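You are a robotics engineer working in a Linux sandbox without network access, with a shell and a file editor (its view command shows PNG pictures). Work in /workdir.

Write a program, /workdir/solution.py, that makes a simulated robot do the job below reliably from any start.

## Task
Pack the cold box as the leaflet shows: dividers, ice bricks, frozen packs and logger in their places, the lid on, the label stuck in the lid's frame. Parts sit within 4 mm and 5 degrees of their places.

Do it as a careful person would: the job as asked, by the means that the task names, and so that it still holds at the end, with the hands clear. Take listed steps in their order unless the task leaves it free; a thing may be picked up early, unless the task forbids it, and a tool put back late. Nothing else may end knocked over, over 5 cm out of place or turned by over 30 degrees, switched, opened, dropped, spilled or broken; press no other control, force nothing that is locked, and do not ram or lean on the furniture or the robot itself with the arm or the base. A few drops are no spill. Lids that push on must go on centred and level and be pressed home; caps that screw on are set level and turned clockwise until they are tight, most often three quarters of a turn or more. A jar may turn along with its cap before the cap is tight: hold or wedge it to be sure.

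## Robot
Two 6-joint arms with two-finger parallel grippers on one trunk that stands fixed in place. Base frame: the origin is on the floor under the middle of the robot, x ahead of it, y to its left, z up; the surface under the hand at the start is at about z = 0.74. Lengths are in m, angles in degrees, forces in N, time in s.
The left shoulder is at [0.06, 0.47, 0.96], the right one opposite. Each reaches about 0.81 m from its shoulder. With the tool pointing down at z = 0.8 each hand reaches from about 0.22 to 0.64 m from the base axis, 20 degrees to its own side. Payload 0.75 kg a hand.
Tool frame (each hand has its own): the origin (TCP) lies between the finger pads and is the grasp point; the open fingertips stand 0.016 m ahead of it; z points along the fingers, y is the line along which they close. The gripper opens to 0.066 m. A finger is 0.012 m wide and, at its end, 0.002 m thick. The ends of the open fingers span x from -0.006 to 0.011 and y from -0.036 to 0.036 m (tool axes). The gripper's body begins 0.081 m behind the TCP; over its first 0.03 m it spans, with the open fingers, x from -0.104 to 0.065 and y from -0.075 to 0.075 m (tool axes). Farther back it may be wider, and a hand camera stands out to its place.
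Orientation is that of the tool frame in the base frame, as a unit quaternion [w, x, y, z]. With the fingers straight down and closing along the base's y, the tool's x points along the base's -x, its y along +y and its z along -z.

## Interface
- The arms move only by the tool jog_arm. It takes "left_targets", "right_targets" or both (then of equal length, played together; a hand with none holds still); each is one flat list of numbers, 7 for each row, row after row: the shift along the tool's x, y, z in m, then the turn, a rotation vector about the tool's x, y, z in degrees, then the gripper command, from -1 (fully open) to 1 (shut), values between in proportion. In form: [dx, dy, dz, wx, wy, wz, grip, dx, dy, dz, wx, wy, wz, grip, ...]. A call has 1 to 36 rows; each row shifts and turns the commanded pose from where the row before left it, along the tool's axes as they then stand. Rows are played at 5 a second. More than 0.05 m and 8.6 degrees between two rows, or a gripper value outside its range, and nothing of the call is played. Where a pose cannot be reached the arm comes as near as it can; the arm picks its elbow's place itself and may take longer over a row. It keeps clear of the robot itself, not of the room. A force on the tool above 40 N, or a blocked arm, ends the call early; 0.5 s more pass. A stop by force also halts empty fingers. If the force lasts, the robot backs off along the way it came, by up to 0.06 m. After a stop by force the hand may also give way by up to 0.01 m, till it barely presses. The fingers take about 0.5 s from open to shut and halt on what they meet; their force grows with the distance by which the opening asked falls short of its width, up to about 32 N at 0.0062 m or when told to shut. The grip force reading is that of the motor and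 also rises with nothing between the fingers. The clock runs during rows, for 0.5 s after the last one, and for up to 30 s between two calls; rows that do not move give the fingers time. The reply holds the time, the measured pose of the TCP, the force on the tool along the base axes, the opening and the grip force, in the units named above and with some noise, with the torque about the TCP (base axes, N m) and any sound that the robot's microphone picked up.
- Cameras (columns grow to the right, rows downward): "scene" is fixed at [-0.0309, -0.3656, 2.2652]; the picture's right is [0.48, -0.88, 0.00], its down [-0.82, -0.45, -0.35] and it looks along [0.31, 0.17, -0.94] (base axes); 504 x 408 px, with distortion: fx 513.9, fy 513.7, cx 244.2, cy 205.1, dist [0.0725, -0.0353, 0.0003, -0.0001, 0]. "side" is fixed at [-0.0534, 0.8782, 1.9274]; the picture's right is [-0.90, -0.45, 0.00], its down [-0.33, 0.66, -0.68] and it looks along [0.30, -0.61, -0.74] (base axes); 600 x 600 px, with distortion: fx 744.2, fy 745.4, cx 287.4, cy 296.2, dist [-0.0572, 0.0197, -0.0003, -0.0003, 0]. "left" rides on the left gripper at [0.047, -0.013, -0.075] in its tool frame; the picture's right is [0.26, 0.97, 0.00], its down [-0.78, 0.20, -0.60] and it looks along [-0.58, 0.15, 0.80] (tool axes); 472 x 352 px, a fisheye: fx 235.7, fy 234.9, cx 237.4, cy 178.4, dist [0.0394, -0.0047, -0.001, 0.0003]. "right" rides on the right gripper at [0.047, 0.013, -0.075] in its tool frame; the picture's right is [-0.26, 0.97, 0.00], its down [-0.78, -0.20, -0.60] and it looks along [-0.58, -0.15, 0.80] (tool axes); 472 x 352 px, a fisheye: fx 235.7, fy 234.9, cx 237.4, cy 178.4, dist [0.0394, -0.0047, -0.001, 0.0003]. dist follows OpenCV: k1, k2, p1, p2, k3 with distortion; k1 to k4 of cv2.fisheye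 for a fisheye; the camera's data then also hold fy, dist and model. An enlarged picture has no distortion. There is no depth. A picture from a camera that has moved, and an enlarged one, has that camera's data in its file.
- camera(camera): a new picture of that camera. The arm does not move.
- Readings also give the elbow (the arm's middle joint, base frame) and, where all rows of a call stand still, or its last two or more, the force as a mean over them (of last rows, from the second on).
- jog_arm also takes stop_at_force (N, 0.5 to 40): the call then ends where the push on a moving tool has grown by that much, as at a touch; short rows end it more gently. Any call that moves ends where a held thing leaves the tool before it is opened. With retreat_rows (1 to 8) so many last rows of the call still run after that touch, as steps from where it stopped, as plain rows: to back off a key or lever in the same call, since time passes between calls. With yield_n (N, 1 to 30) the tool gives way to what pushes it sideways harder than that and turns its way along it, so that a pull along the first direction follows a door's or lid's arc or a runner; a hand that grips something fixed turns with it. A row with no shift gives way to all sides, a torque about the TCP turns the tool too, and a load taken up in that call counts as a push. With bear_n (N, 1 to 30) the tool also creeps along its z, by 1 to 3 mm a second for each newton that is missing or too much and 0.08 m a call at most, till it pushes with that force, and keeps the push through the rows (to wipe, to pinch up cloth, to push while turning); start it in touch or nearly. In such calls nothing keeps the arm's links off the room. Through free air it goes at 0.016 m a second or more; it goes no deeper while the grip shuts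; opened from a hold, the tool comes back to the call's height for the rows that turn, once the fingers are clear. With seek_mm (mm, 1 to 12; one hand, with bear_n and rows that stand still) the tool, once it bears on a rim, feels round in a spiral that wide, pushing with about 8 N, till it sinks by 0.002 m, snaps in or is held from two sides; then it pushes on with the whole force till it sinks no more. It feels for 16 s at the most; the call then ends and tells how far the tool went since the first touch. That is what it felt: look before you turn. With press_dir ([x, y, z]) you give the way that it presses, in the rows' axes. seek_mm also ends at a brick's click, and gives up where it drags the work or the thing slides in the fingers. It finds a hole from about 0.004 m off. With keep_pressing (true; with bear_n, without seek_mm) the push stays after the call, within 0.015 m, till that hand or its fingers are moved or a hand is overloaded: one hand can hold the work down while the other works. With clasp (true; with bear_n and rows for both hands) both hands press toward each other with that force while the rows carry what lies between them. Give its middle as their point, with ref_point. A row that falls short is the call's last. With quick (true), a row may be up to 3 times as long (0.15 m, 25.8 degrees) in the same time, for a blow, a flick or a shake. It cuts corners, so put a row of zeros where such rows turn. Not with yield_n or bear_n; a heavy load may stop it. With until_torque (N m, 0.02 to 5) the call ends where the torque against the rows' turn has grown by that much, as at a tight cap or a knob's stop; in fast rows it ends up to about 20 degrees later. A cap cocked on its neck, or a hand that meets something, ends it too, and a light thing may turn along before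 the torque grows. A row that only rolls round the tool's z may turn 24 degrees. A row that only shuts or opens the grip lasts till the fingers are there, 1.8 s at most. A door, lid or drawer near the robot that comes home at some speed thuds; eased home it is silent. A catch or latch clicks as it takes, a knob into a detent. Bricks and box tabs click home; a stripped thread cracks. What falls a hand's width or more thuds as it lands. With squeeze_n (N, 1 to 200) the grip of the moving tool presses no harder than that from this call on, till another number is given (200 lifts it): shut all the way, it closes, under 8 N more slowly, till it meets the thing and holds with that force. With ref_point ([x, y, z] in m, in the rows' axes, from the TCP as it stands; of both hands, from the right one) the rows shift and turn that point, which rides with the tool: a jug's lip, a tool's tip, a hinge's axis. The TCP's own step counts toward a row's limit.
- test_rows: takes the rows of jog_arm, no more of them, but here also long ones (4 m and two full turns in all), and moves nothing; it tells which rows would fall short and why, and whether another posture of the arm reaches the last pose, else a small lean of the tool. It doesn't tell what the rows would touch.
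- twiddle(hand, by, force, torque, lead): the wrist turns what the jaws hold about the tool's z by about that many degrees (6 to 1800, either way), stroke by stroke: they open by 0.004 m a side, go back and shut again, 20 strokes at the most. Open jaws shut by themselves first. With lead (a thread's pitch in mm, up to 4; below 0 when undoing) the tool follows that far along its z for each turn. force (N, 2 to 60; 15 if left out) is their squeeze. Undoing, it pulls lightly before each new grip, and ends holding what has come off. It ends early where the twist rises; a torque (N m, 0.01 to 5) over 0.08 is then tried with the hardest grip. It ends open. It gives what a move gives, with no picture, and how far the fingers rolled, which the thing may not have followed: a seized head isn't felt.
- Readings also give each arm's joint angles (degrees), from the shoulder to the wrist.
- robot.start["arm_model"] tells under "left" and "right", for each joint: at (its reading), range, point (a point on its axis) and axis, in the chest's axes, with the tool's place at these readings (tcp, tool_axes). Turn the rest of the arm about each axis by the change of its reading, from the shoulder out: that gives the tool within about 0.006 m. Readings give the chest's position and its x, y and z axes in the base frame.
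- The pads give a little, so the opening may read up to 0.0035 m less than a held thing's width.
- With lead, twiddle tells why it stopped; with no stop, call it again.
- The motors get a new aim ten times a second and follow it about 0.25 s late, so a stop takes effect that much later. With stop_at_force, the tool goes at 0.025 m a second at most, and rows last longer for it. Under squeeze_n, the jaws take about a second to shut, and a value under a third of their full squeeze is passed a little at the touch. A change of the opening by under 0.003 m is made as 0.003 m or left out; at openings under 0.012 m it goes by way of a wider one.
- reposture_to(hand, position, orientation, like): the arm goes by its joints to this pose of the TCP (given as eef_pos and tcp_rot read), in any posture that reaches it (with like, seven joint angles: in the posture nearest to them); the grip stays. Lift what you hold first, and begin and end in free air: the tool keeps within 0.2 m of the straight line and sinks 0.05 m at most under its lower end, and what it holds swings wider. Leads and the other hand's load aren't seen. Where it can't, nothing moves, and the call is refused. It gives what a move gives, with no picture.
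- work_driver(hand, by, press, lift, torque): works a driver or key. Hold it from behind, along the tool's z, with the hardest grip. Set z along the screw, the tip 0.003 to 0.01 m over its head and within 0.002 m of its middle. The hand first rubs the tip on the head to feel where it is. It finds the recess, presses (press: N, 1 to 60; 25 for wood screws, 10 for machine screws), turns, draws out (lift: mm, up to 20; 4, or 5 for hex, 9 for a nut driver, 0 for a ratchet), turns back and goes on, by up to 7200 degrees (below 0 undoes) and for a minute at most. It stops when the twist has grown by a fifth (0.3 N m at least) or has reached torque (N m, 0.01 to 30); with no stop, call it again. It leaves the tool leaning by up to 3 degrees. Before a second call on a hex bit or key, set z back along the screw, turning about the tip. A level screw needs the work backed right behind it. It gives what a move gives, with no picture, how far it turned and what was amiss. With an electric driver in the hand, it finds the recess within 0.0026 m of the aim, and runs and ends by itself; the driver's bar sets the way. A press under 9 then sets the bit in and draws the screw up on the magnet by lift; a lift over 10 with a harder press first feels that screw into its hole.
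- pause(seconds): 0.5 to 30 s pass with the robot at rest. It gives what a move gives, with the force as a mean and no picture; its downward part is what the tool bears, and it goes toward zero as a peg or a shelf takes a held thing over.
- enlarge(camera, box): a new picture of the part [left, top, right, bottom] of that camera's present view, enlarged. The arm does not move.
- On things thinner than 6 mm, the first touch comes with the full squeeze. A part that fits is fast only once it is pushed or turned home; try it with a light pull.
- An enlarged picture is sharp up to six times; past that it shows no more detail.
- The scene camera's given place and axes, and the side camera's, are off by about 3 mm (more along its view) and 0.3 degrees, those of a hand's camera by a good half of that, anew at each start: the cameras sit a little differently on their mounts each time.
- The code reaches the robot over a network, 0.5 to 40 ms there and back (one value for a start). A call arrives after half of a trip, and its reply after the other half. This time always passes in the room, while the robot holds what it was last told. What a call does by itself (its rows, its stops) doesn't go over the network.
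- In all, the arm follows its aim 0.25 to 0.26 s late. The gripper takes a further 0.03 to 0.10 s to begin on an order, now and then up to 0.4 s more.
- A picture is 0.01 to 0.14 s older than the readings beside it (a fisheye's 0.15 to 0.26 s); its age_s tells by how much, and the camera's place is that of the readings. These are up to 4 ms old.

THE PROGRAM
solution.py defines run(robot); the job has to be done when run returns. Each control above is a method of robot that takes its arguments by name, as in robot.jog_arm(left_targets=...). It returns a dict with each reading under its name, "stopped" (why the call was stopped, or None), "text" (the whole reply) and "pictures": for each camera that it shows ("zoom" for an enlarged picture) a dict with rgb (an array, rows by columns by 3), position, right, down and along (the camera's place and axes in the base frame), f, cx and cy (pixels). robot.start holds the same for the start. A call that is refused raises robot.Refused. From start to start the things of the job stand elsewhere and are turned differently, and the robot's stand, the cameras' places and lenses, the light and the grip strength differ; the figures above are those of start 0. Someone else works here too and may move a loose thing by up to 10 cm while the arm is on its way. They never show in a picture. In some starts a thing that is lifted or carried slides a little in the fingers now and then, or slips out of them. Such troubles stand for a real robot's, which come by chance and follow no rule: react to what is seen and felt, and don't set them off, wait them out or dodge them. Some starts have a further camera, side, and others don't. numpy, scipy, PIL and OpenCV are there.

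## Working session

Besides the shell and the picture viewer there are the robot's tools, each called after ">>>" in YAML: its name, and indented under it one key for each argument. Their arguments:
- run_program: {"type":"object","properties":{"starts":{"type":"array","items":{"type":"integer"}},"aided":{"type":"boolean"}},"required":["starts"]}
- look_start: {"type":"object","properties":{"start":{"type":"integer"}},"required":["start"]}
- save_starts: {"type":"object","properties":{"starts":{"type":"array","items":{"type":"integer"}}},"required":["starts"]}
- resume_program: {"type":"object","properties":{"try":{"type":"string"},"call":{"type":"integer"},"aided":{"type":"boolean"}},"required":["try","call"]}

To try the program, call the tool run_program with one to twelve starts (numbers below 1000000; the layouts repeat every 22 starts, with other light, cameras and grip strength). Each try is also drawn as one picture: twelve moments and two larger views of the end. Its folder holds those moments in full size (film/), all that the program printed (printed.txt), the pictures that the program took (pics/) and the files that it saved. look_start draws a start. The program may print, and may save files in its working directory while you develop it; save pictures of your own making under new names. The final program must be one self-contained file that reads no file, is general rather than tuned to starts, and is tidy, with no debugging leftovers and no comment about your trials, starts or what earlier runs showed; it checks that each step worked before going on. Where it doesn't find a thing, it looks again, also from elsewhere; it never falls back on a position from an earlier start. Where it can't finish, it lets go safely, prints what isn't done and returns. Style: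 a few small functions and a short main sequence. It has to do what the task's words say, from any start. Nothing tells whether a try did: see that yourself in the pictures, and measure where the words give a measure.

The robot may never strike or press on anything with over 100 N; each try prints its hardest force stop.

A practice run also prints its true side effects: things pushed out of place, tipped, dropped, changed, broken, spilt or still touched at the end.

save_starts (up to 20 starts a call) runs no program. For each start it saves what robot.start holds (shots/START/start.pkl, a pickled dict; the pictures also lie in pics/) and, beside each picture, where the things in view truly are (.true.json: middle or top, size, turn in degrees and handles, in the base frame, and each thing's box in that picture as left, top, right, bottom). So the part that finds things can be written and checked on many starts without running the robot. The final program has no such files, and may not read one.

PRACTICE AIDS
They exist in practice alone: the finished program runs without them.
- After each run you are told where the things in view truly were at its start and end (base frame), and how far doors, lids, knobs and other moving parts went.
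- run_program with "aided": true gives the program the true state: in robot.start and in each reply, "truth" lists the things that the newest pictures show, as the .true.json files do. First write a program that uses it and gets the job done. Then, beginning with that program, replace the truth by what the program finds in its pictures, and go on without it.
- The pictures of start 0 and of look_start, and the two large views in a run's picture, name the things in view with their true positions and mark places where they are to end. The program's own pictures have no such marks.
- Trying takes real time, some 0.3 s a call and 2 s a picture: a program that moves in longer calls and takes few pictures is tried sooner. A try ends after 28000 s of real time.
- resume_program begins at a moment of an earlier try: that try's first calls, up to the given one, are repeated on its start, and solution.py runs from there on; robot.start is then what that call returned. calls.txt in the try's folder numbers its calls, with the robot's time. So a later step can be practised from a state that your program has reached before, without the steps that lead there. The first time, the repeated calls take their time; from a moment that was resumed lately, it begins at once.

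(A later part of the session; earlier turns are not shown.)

>>> run_program:
  starts: [8]
  aided: true

```text
start 8: the program ran to its end; ended at 4 s after 29 calls; force stops 0; side effects: none; picture: runs/004_start8/film.png
truly, at the start (base frame, m): card divider middle [0.429, -0.271, 0.799], turned -102.0 degrees; card divider middle [0.42, -0.311, 0.799], turned -102.0 degrees; card divider middle [0.412, -0.35, 0.799], turned -102.0 degrees; card divider middle [0.404, -0.389, 0.799], turned -102.0 degrees; card divider middle [0.396, -0.428, 0.799], turned -102.0 degrees; card divider middle [0.388, -0.467, 0.799], turned -102.0 degrees; ice brick middle [0.642, 0.322, 0.805], turned -118.0 degrees; ice brick middle [0.614, 0.271, 0.805], turned -118.0 degrees; ice brick middle [0.587, 0.22, 0.805], turned -118.0 degrees; frozen portion pack middle [0.376, 0.444, 0.808], turned -77.0 degrees; frozen portion pack middle [0.387, 0.381, 0.808], turned -77.0 degrees; frozen portion pack middle [0.397, 0.317, 0.808], turned -77.0 degrees; frozen portion pack middle [0.408, 0.254, 0.808], turned -77.0 degrees; temperature logger middle [0.56, -0.255, 0.782], turned -74.0 degrees; cold box lid middle [0.646, -0.022, 0.765], turned -92.0 degrees; shipping label middle [0.586, -0.419, 0.815], turned -96.0 degrees
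truly, at the end (base frame, m): card divider middle [0.429, -0.271, 0.799], turned -102.0 degrees; card divider middle [0.42, -0.311, 0.799], turned -102.0 degrees; card divider middle [0.412, -0.35, 0.799], turned -102.0 degrees; card divider middle [0.404, -0.389, 0.799], turned -102.0 degrees; card divider middle [0.396, -0.428, 0.799], turned -102.0 degrees; card divider middle [0.388, -0.467, 0.799], turned -102.0 degrees; ice brick middle [0.642, 0.322, 0.805], turned -118.0 degrees; ice brick middle [0.614, 0.271, 0.805], turned -118.0 degrees; ice brick middle [0.587, 0.22, 0.805], turned -118.0 degrees; frozen portion pack middle [0.376, 0.444, 0.808], turned -77.0 degrees; frozen portion pack middle [0.387, 0.381, 0.808], turned -77.0 degrees; frozen portion pack middle [0.397, 0.317, 0.808], turned -77.0 degrees; frozen portion pack middle [0.408, 0.254, 0.808], turned -77.0 degrees; temperature logger middle [0.56, -0.255, 0.782], turned -74.0 degrees; cold box lid middle [0.646, -0.022, 0.765], turned -92.0 degrees; shipping label middle [0.586, -0.419, 0.815], turned -96.0 degrees
sition': array([0.4454, 0.7258, 1.6911]), 'right': array([-0.9863,  0.1648,  0.    ]), 'down': array([ 0.1266,  0.7579, -0.6399]), 'along': array([-0.1055, -0.6312, -0.7684]), 'f': 2947.7, 'cx': 526.3, 'cy': 127.0, 'age_s': 0.04, 'rgb': (600, 600, 3)}
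5.49 times; it has an f, cx and cy of its own 54.34579939447934 {'position': array([0.4454, 0.7258, 1.6911]), 'right': array([-0.9863,  0.1648,  0.    ]), 'down': array([ 0.1266,  0.7579, -0.6399]), 'along': array([-0.1055, -0.6312, -0.7684]), 'f': 3218.0, 'cx': 596.6, 'cy': 457.6, 'age_s': 0.024, 'rgb': (600, 600, 3)}
3.32 times; it has an f, cx and cy of its own 89.24757314022597 {'position': array([0.4454, 0.7258, 1.6911]), 'right': array([-0.9863,  0.1648,  0.    ]), 'down': array([ 0.1266,  0.7579, -0.6399]), 'along': array([-0.1055, -0.6312, -0.7684]), 'f': 1944.2, 'cx': 853.6, 'cy': 199.8, 'age_s': 0.04, 'rgb': (600, 600, 3)}
6.59 times; it has an f, cx and cy of its own 44.72975635225959 {'position': array([0.4454, 0.7258, 1.6911]), 'right': array([-0.9863,  0.1648,  0.    ]), 'down': array([ 0.1266,  0.7579, -0.6399]), 'along': array([-0.1055, -0.6312, -0.7684]), 'f': 3862.8, 'cx': 1194.2, 'cy': 1049.2, 'age_s': 0.024, 'rgb': (600, 600, 3)}
8.29 times; it has an f, cx and cy of its own 35.539862973221894 {'position': array([0.4454, 0.7258, 1.6911]), 'right': array([-0.9863,  0.1648,  0.    ]), 'down': array([ 0.1266,  0.7579, -0.6399]), 'along': array([-0.1055, -0.6312, -0.7684]), 'f': 4859.4, 'cx': 1372.8, 'cy': 858.3, 'age_s': 0.03, 'rgb': (600, 600, 3)}
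4.76 times; it has an f, cx and cy of its own 62.58822772534644 {'position': array([0.4454, 0.7258, 1.6911]), 'right': array([-0.9863,  0.1648,  0.    ]), 'down': array([ 0.1266,  0.7579, -0.6399]), 'along': array([-0.1055, -0.6312, -0.7684]), 'f': 2793.3, 'cx': 577.6, 'cy': 829.3, 'age_s': 0.024, 'rgb': (600, 600, 3)}
3.31 times; it has an f, cx and cy of its own 89.6333895691936 {'position': array([0.4454, 0.7258, 1.6911]), 'right': array([-0.9863,  0.1648,  0.    ]), 'down': array([ 0.1266,  0.7579, -0.6399]), 'along': array([-0.1055, -0.6312, -0.7684]), 'f': 1938.7, 'cx': 306.1, 'cy': -220.8, 'age_s': 0.04, 'rgb': (600, 600, 3)}
3.89 times; it has an f, cx and cy of its own 75.6034000630995 {'position': array([0.4454, 0.7258, 1.6911]), 'right': array([-0.9863,  0.1648,  0.    ]), 'down': array([ 0.1266,  0.7579, -0.6399]), 'along': array([-0.1055, -0.6312, -0.7684]), 'f': 2281.2, 'cx': 846.8, 'cy': -306.8, 'age_s': 0.024, 'rgb': (600, 600, 3)}
```

```bash
cd /workdir; ls runs/004_start8 runs/004_start8/pics; cat runs/004_start8/calls.txt; python3 -c "
import pickle,cv2,numpy as np
z=pickle.load(open('runs/004_start8/z.pkl','rb'))
print([(p['rgb'].shape,p['f']) for p in z])
def mos(l,n):
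    l=[cv2.resize(p['rgb'],(640,640),interpolation=cv2.INTER_CUBIC) for p in l]
    while len(l)%3:l.append(l[0]*0)
    cv2.imwrite(n,np.vstack([np.hstack(l[i:i+3]) for i in range(0,len(l),3)])[...,::-1])
mos(z[1:7],'v/a.png');mos(z[7:14][:6],'v/b.png');mos(z[15:21],'v/c.png');mos(z[22:28],'v/d.png')
"
```

```text
runs/004_start8:
calls.txt
film
film.png
pics
printed.txt
solution.py
z.pkl

runs/004_start8/pics:
000_left.json
000_left.png
000_right.json
000_right.png
000_scene.json
000_scene.png
000_side.json
000_side.png
002_scene.json
002_scene.png
003_zoom.json
003_zoom.png
004_zoom.json
004_zoom.png
005_zoom.json
005_zoom.png
006_zoom.json
006_zoom.png
007_zoom.json
007_zoom.png
008_zoom.json
008_zoom.png
009_zoom.json
009_zoom.png
010_zoom.json
010_zoom.png
011_zoom.json
011_zoom.png
012_zoom.json
012_zoom.png
013_zoom.json
013_zoom.png
014_zoom.json
014_zoom.png
015_zoom.json
015_zoom.png
016_side.json
016_side.png
017_zoom.json
017_zoom.png
018_zoom.json
018_zoom.png
019_zoom.json
019_zoom.png
020_zoom.json
020_zoom.png
021_zoom.json
021_zoom.png
022_zoom.json
022_zoom.png
023_zoom.json
023_zoom.png
024_zoom.json
024_zoom.png
025_zoom.json
025_zoom.png
026_zoom.json
026_zoom.png
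027_zoom.json
027_zoom.png
1 2.2 s jog_arm
2 2.2 s camera
3 2.3 s enlarge
4 2.3 s enlarge
5 2.4 s enlarge
6 2.4 s enlarge
7 2.5 s enlarge
8 2.5 s enlarge
9 2.5 s enlarge
10 2.6 s enlarge
11 2.6 s enlarge
12 2.7 s enlarge
13 2.7 s enlarge
14 2.8 s enlarge
15 2.8 s enlarge
16 2.9 s camera
17 3.0 s enlarge
18 3.0 s enlarge
19 3.1 s enlarge
20 3.1 s enlarge
21 3.2 s enlarge
22 3.2 s enlarge
23 3.3 s enlarge
24 3.3 s enlarge
25 3.4 s enlarge
26 3.4 s enlarge
27 3.5 s enlarge
[((408, 504, 3), 402.1), ((408, 504, 3), 1139.7), ((408, 504, 3), 3681.0), ((408, 504, 3), 2337.1), ((408, 504, 3), 2375.3), ((408, 504, 3), 1218.2), ((408, 504, 3), 2191.1), ((408, 504, 3), 2219.8), ((408, 504, 3), 1485.8), ((408, 504, 3), 2464.3), ((408, 504, 3), 3293.8), ((408, 504, 3), 1733.9), ((408, 504, 3), 1680.9), ((408, 504, 3), 2033.5), ((600, 600, 3), 586.4), ((600, 600, 3), 5695.1), ((600, 600, 3), 3679.3), ((600, 600, 3), 1691.9), ((600, 600, 3), 2947.7), ((600, 600, 3), 3218.0), ((600, 600, 3), 1944.2), ((600, 600, 3), 3862.8), ((600, 600, 3), 4859.4), ((600, 600, 3), 2793.3), ((600, 600, 3), 1938.7), ((600, 600, 3), 2281.2)]
```

View /workdir/v/a.png

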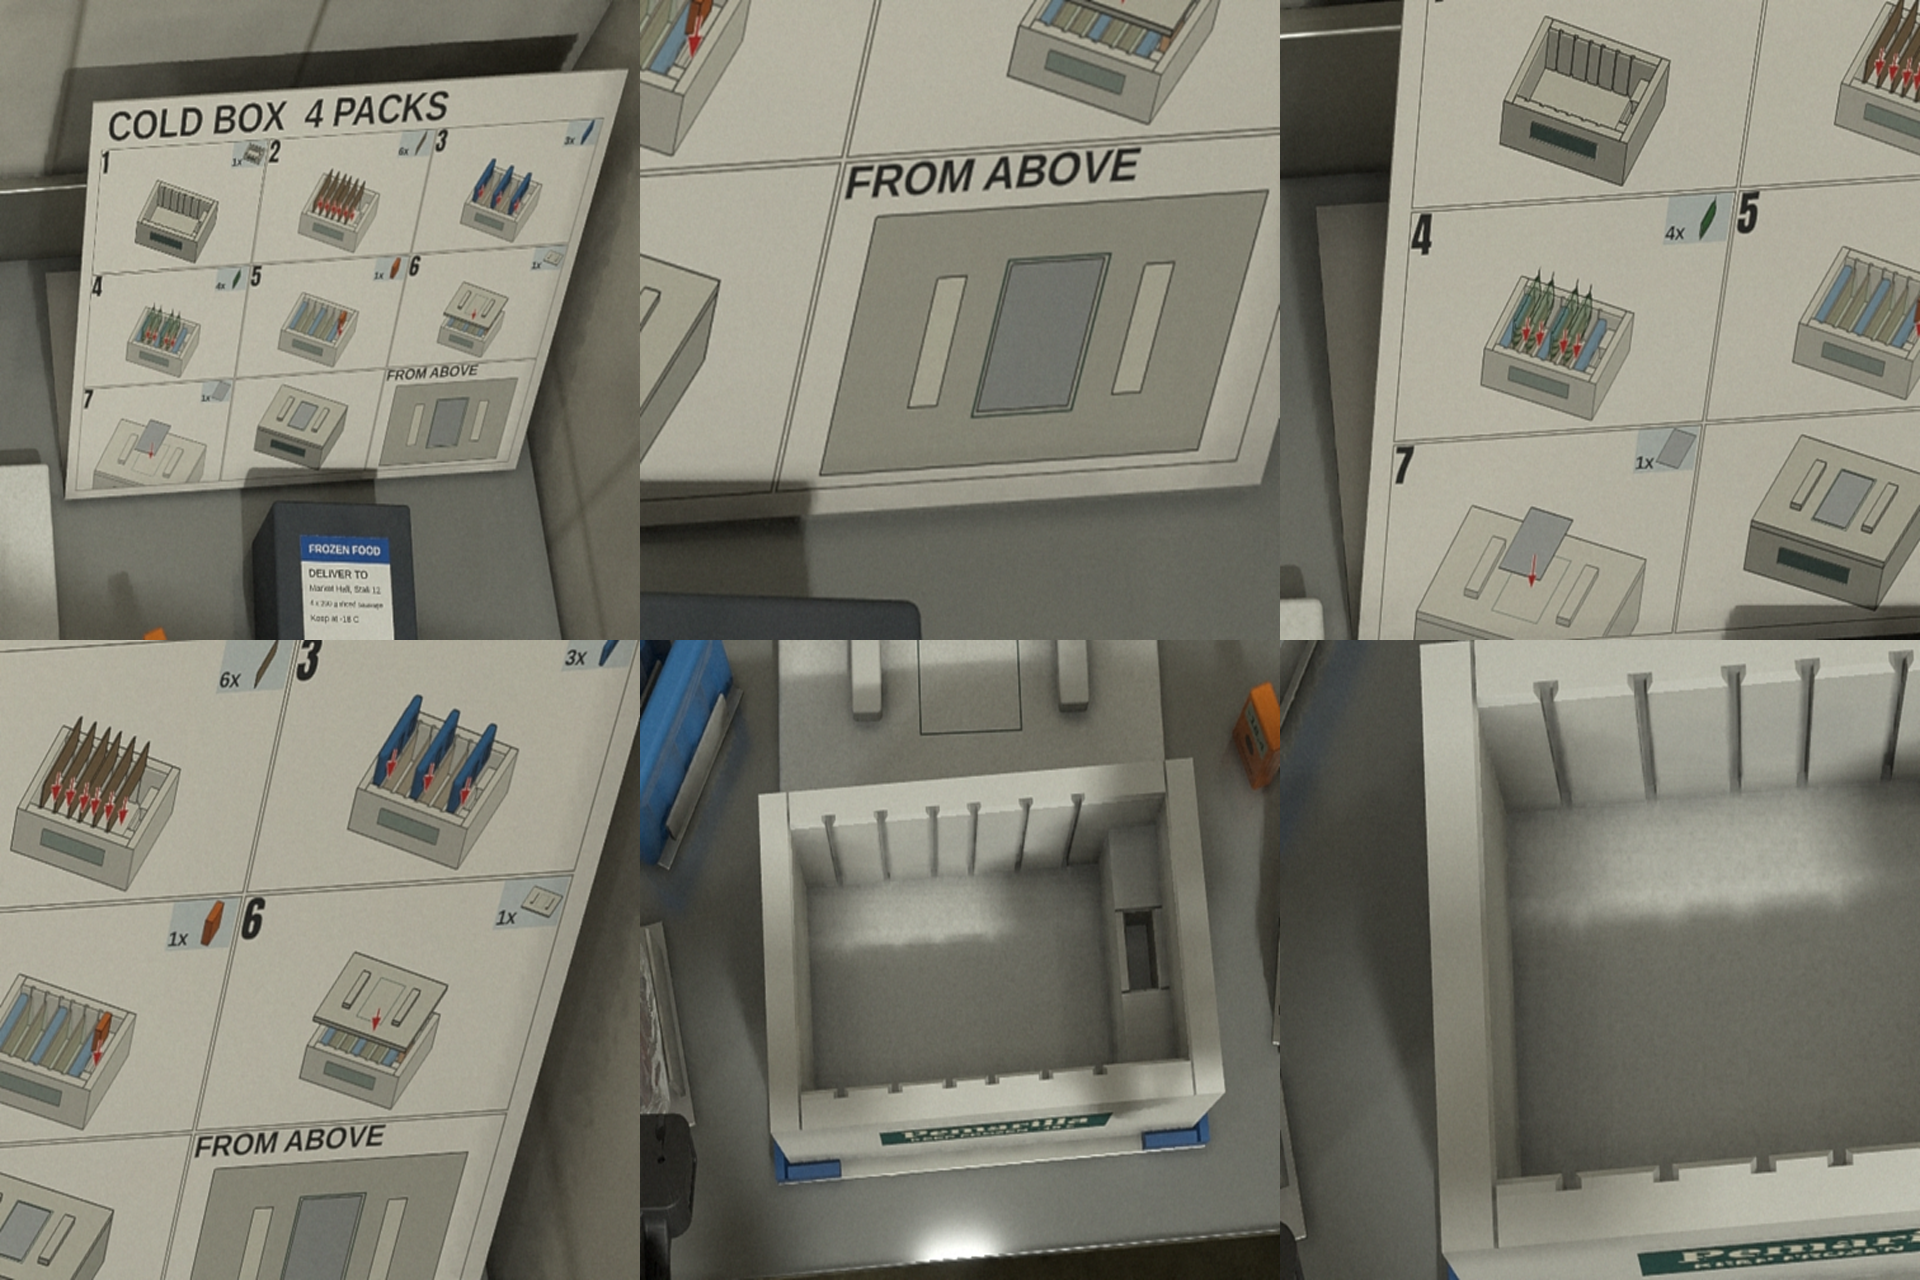

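View /workdir/v/b.png

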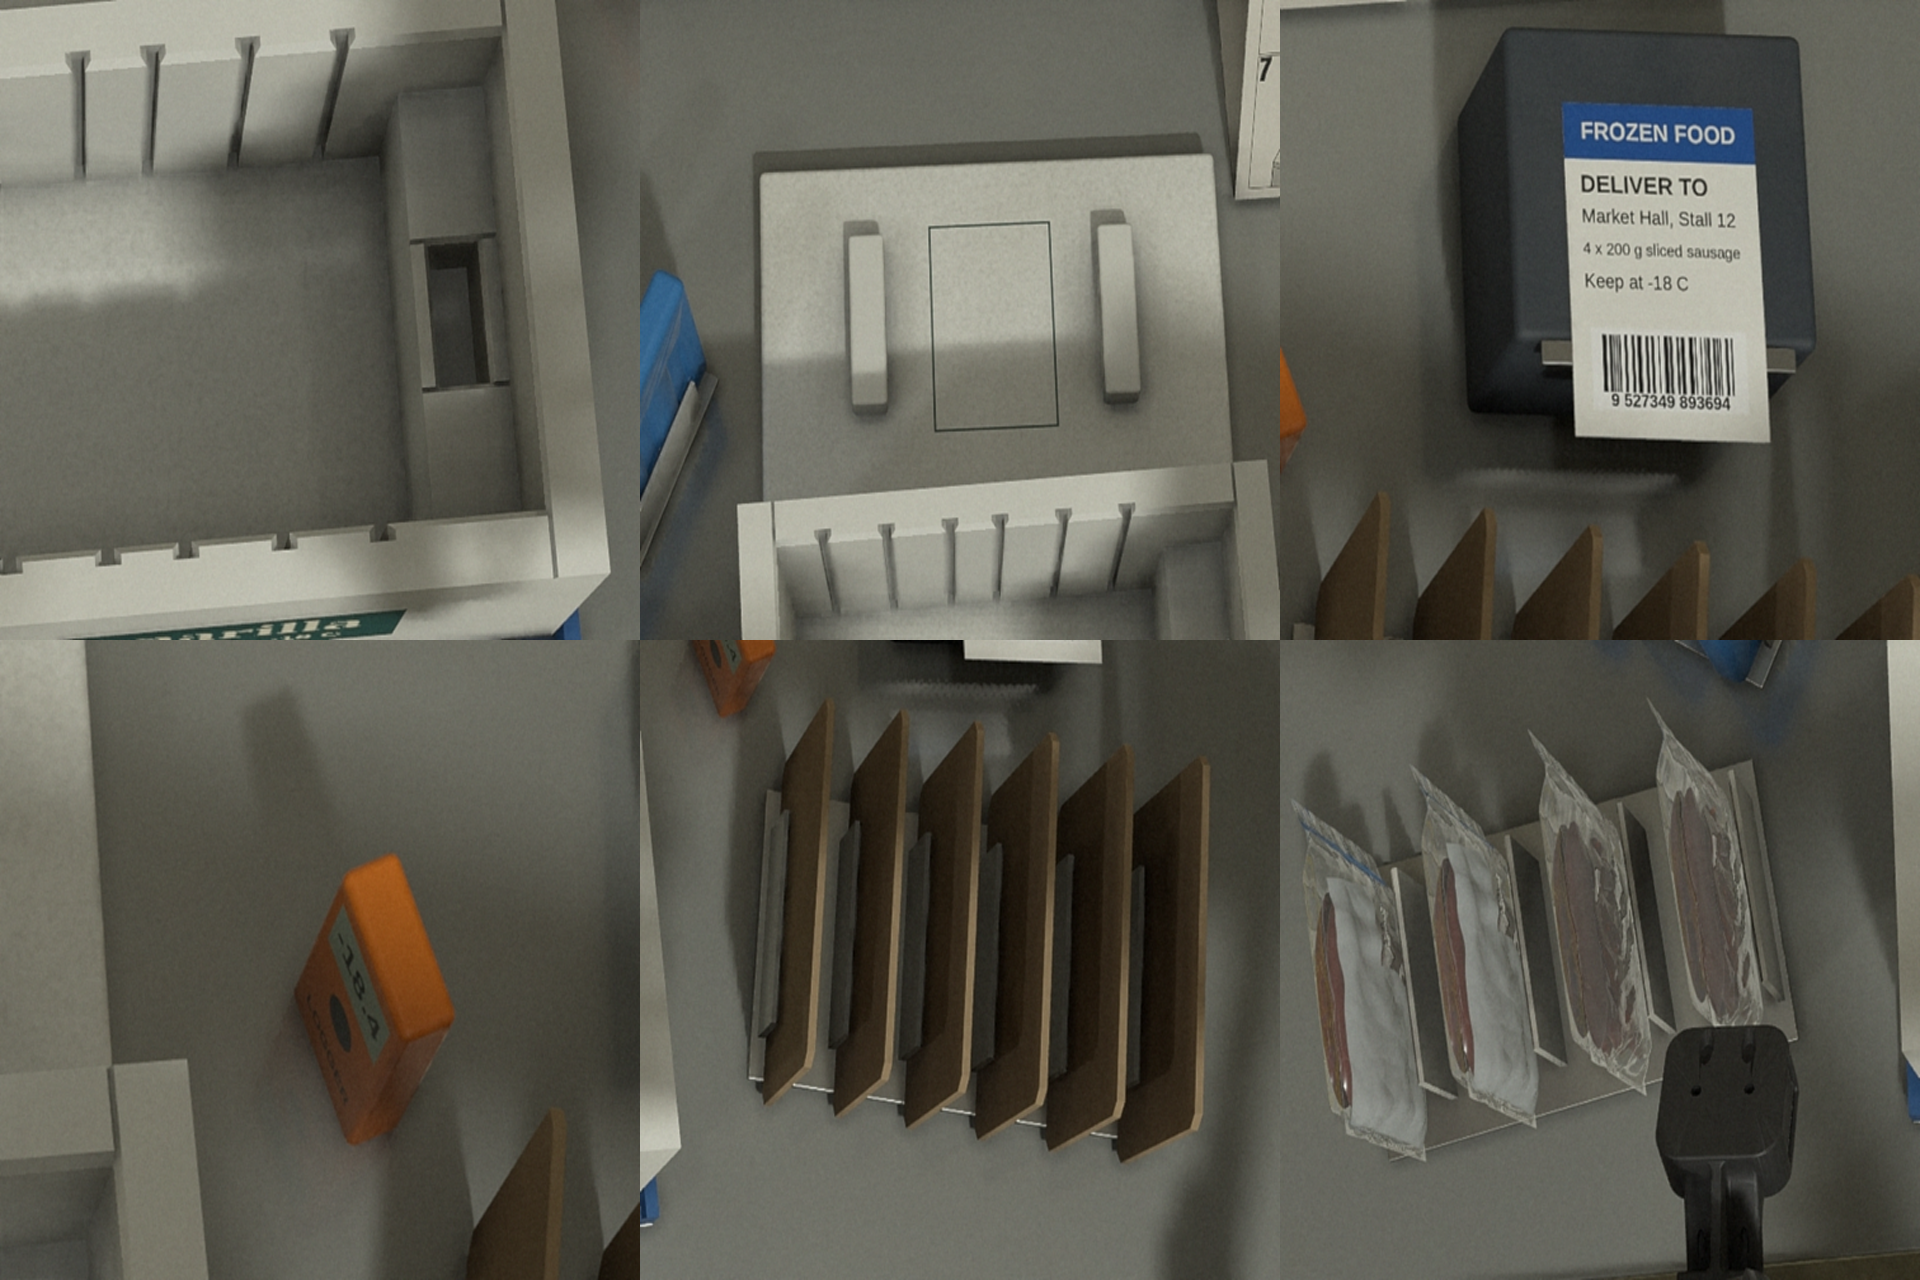

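View /workdir/v/c.png

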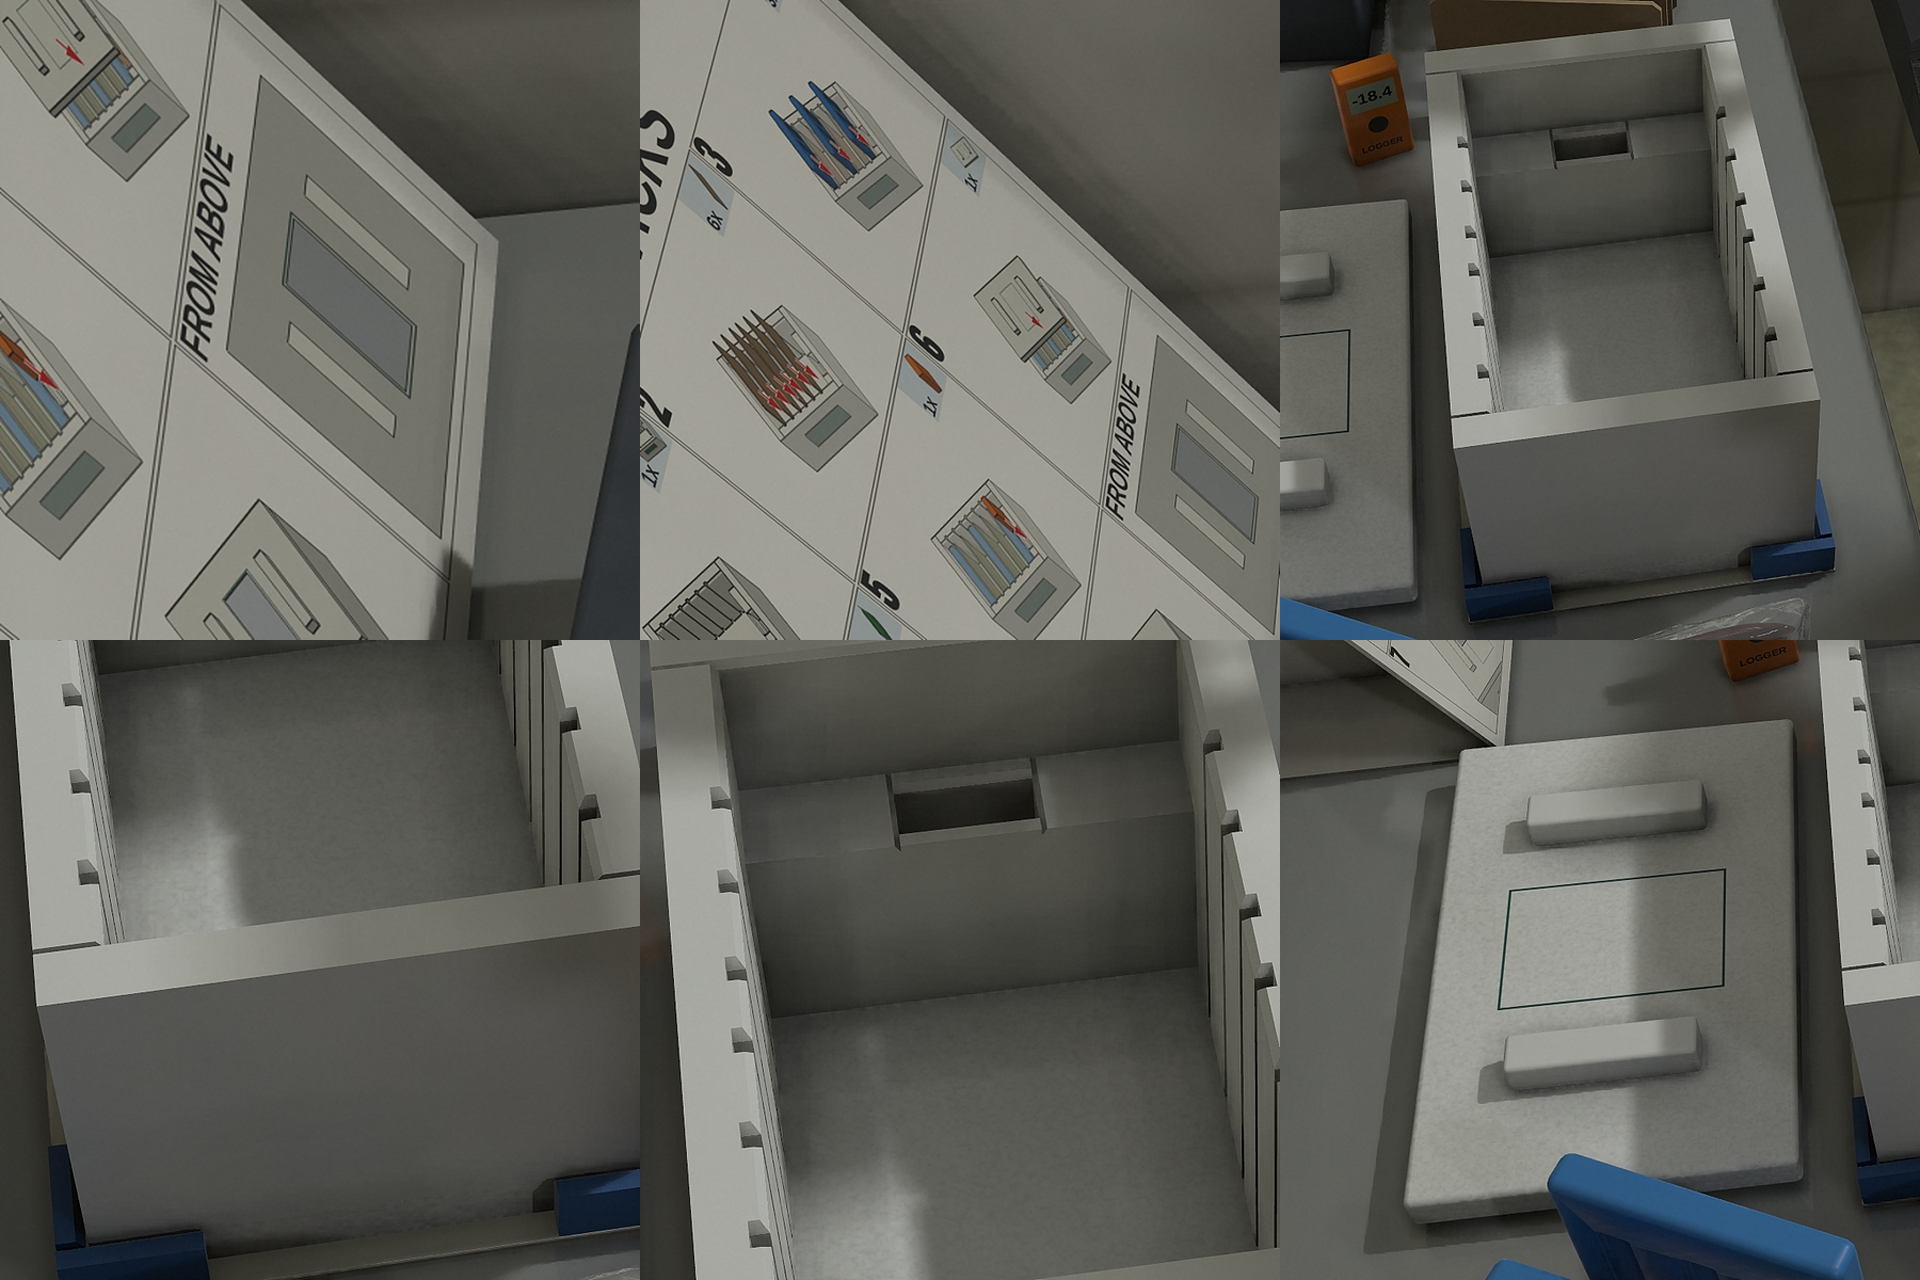

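View /workdir/v/d.png

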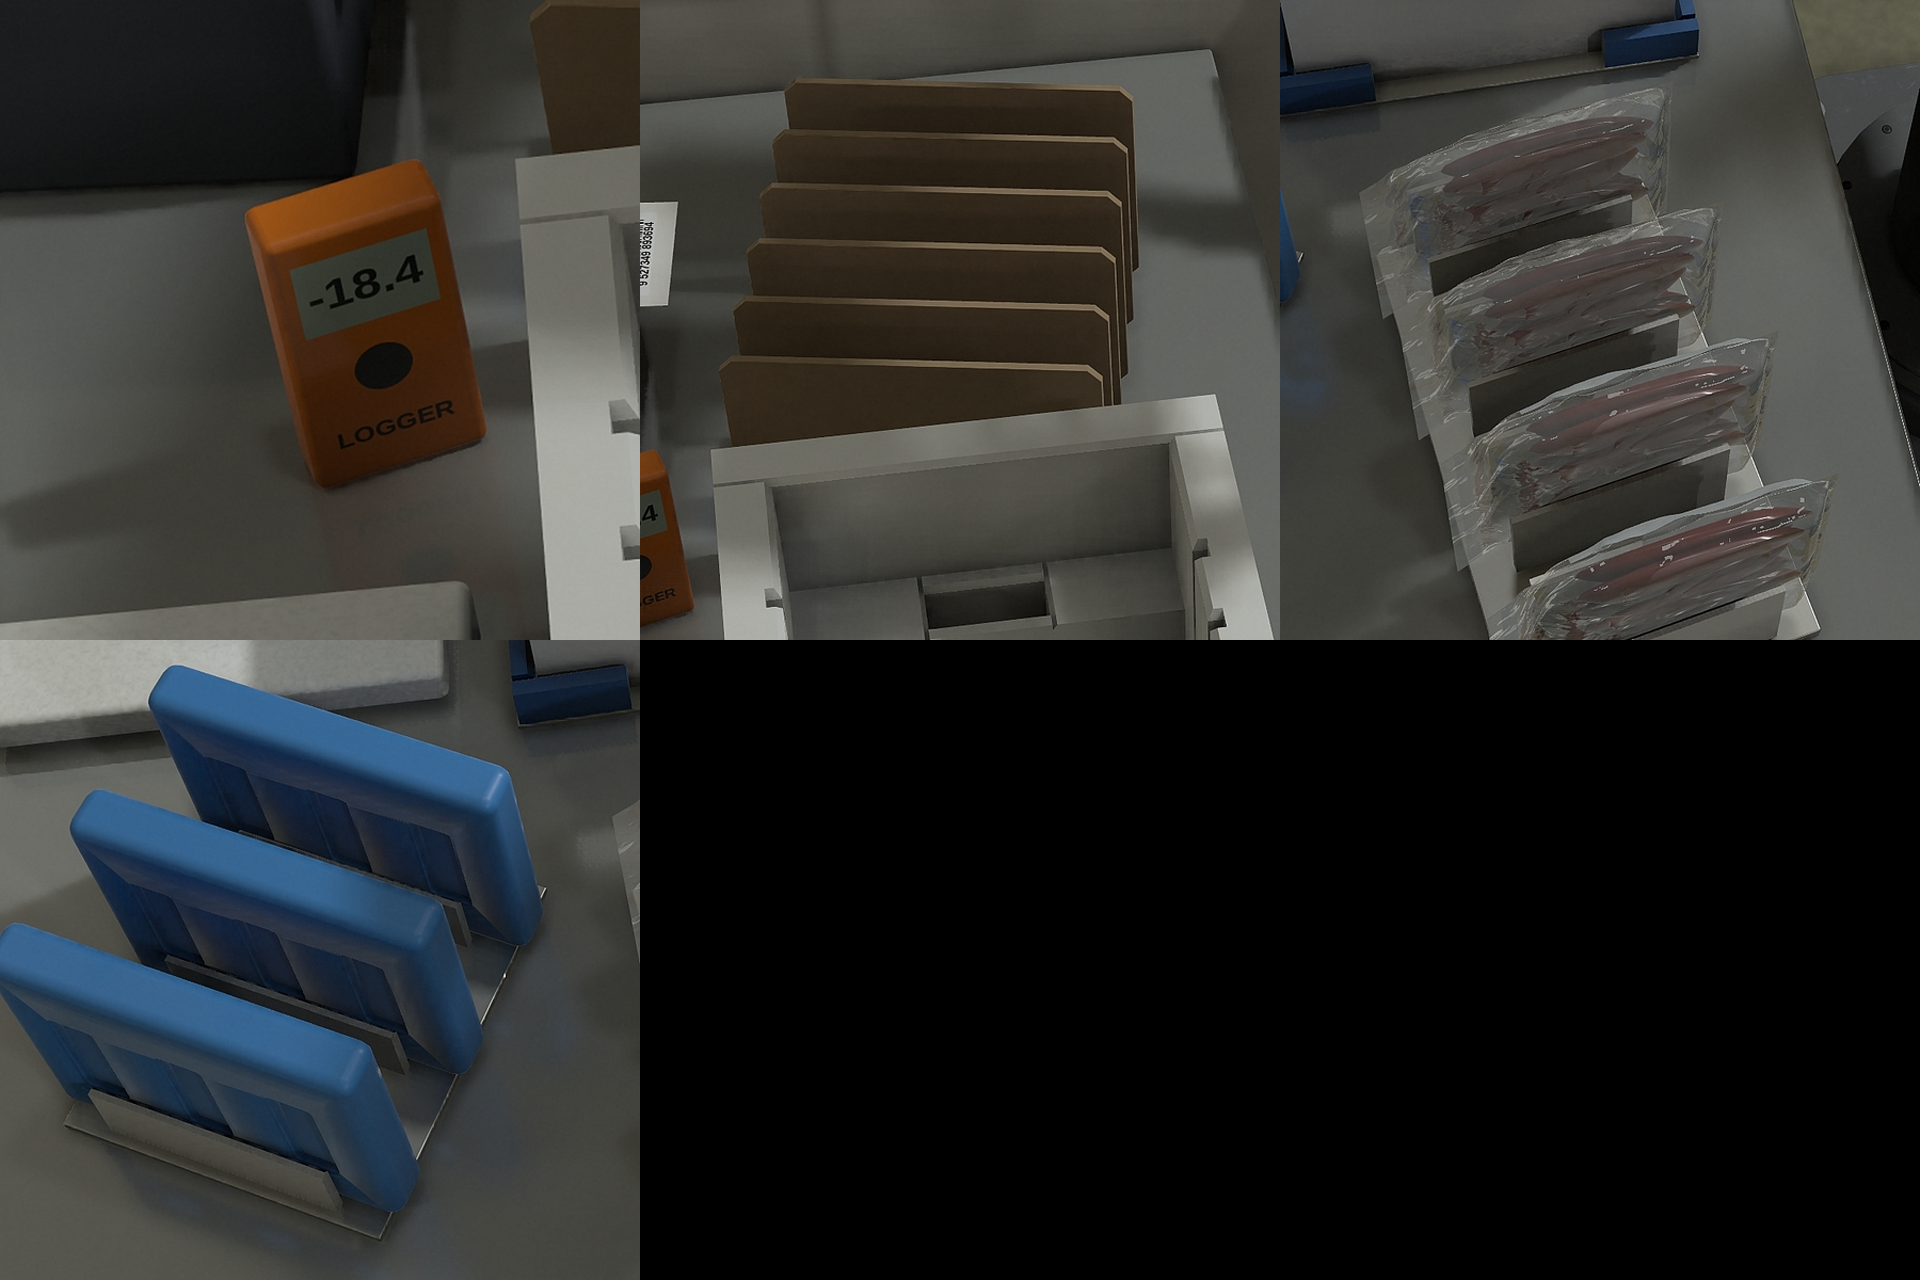

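View /workdir/runs/004_start8/film.png

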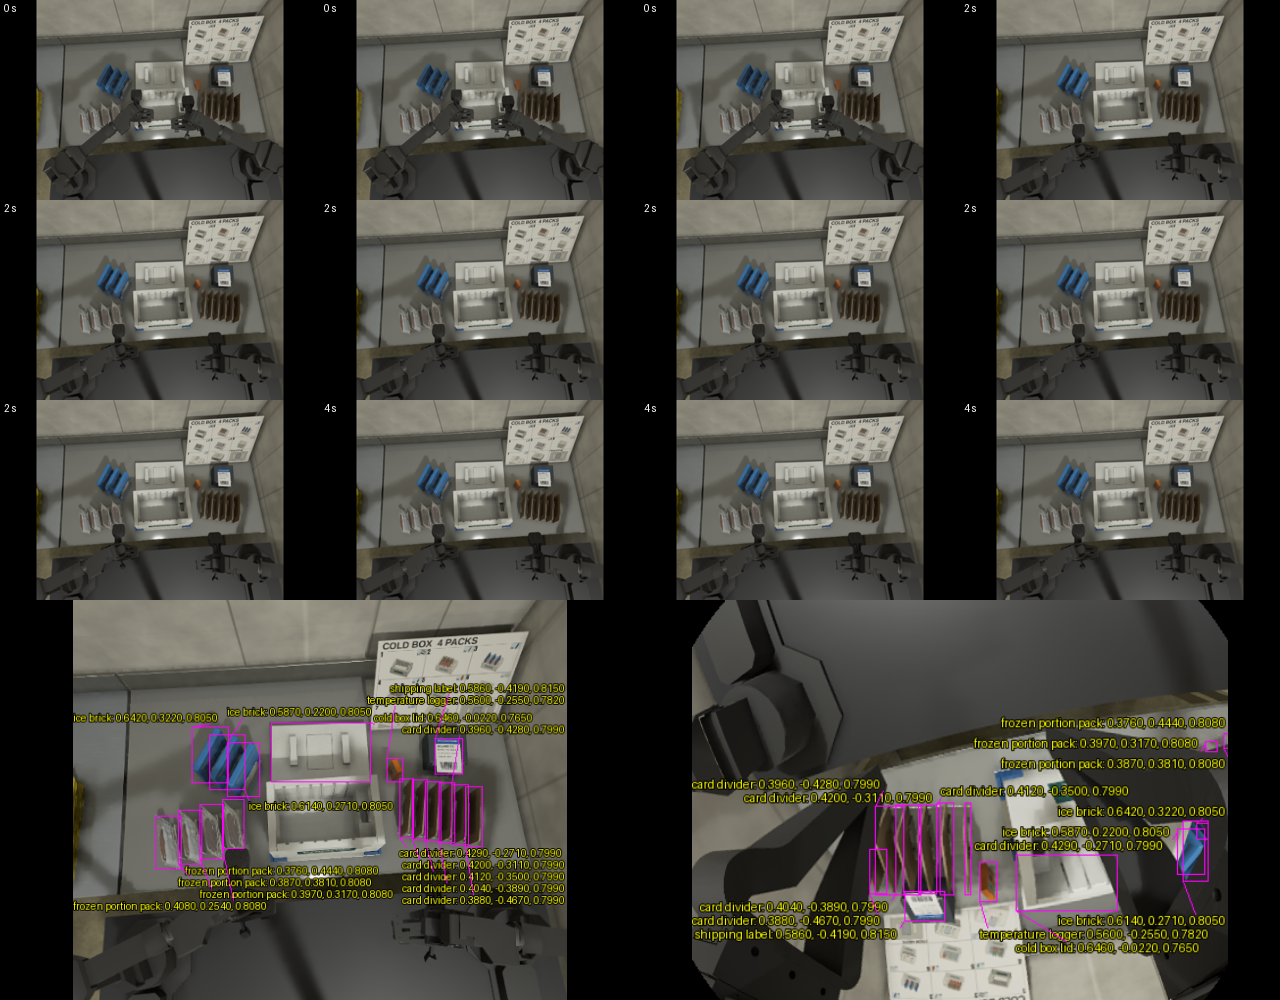

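```bash
cd /workdir; cat > cam.py <<'EOF'
import numpy as np, cv2
def axes(c): return np.array([c['right'],c['down'],c['along']],float)
def projc(c,Q):
    Q=np.atleast_2d(Q)
    m=c.get('model'); k=c.get('dist')
    if m=='fisheye':
        r=np.hypot(Q[:,0],Q[:,1])+1e-12; t=np.arctan2(r,Q[:,2]); t2=t*t
        s=t*(1+t2*(k[0]+t2*(k[1]+t2*(k[2]+t2*k[3]))))/r
        x,y=Q[:,0]*s,Q[:,1]*s
    else:
        x,y=Q[:,0]/Q[:,2],Q[:,1]/Q[:,2]
        if m=='radial':
            r2=x*x+y*y; s=1+r2*(k[0]+r2*(k[1]+r2*k[4]))
            x,y=x*s+2*k[2]*x*y+k[3]*(r2+2*x*x), y*s+k[2]*(r2+2*y*y)+2*k[3]*x*y
    return np.c_[c['f']*x+c['cx'],c.get('fy',c['f'])*y+c['cy']]
def proj(c,P): return projc(c,(np.atleast_2d(P)-c['position'])@axes(c).T)
def ray(c,u):
    d=np.array([(u[0]-c['cx'])/c['f'],(u[1]-c['cy'])/c['f'],1])@axes(c); return d/np.linalg.norm(d)
def tri(*cu):
    A=np.zeros((3,3));b=np.zeros(3)
    for c,u in cu:
        d=ray(c,u);M=np.eye(3)-np.outer(d,d);A+=M;b+=M@c['position']
    return np.linalg.solve(A,b)
def rect(c,o,ex,ey,w,h,res):
    gx,gy=np.meshgrid((np.arange(w)-w/2)*res,(np.arange(h)-h/2)*res)
    P=np.array(o)+gx.reshape(-1,1)*np.array(ex)+gy.reshape(-1,1)*np.array(ey)
    u=proj(c,P).astype(np.float32).reshape(h,w,2)
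    return cv2.remap(c['rgb'],u[...,0],u[...,1],cv2.INTER_CUBIC)
EOF
python3 -c "
from cam import *
import pickle
z=pickle.load(open('runs/004_start8/z.pkl','rb'))
a=z[5];b=z[17]
A=lambda x,y:(a,((x-640)*504/640,(y-640)*408/640))
B=lambda x,y:(b,((x-1280)*600/640,y*600/640))
np.set_printoptions(precision=4,suppress=True)
C=[tri(A(759,795),B(1453,448)),tri(A(1192,759),B(1425,53)),tri(A(1224,1092),B(1731,19)),tri(A(771,1128),B(1819,400))]
for i in range(4): print(C[i],np.linalg.norm(C[i]-C[i-1]))
o=np.mean(C,0); ex=(C[0]+C[1]-C[2]-C[3]);ex[2]=0;ex/=np.linalg.norm(ex);ey=np.array([-ex[1],ex[0],0])
print(o,ex)
R=np.array([ex,ey,[0,0,1]])
for p in [tri(A(1101,863),B(1490,257)),tri(A(1113,825),B(1479,177)),tri(A(1116,911),B(1555,168)),tri(A(1122,991),B(1633,159))]: print(R@(p-o))
ims=[rect(z[i],o,-ey,-ex,1400,900,0.00025) for i in (6,7)]
im=np.where(np.arange(1400)[None,:,None]<700,ims[0],ims[1]).copy()
for k in range(-17,18):
    cv2.line(im,(700+k*40,440),(700+k*40,460),(255,0,0)); cv2.putText(im,str(-k),(690+k*40,475),0,0.4,(255,0,0))
for k in range(-11,12):
    cv2.line(im,(690,450+k*40),(710,450+k*40),(255,0,0)); cv2.putText(im,str(-k),(712,450+k*40),0,0.4,(255,0,0))
cv2.imwrite('v/a.png',im[...,::-1])
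"
```

```text
[0.5123 0.1439 0.9052] 0.19822648494644016
[ 0.5122 -0.1737  0.9048] 0.31759500839091565
[ 0.3124 -0.1736  0.905 ] 0.1997583152869634
[0.3141 0.1437 0.9045] 0.3173415770870132
[ 0.4128 -0.015   0.9049] [1.     0.0002 0.    ]
[ 0.078  -0.1037 -0.1407]
[ 0.0782 -0.1046 -0.0621]
[ 0.0258 -0.1022 -0.0613]
[-0.0251 -0.1014 -0.0605]
```

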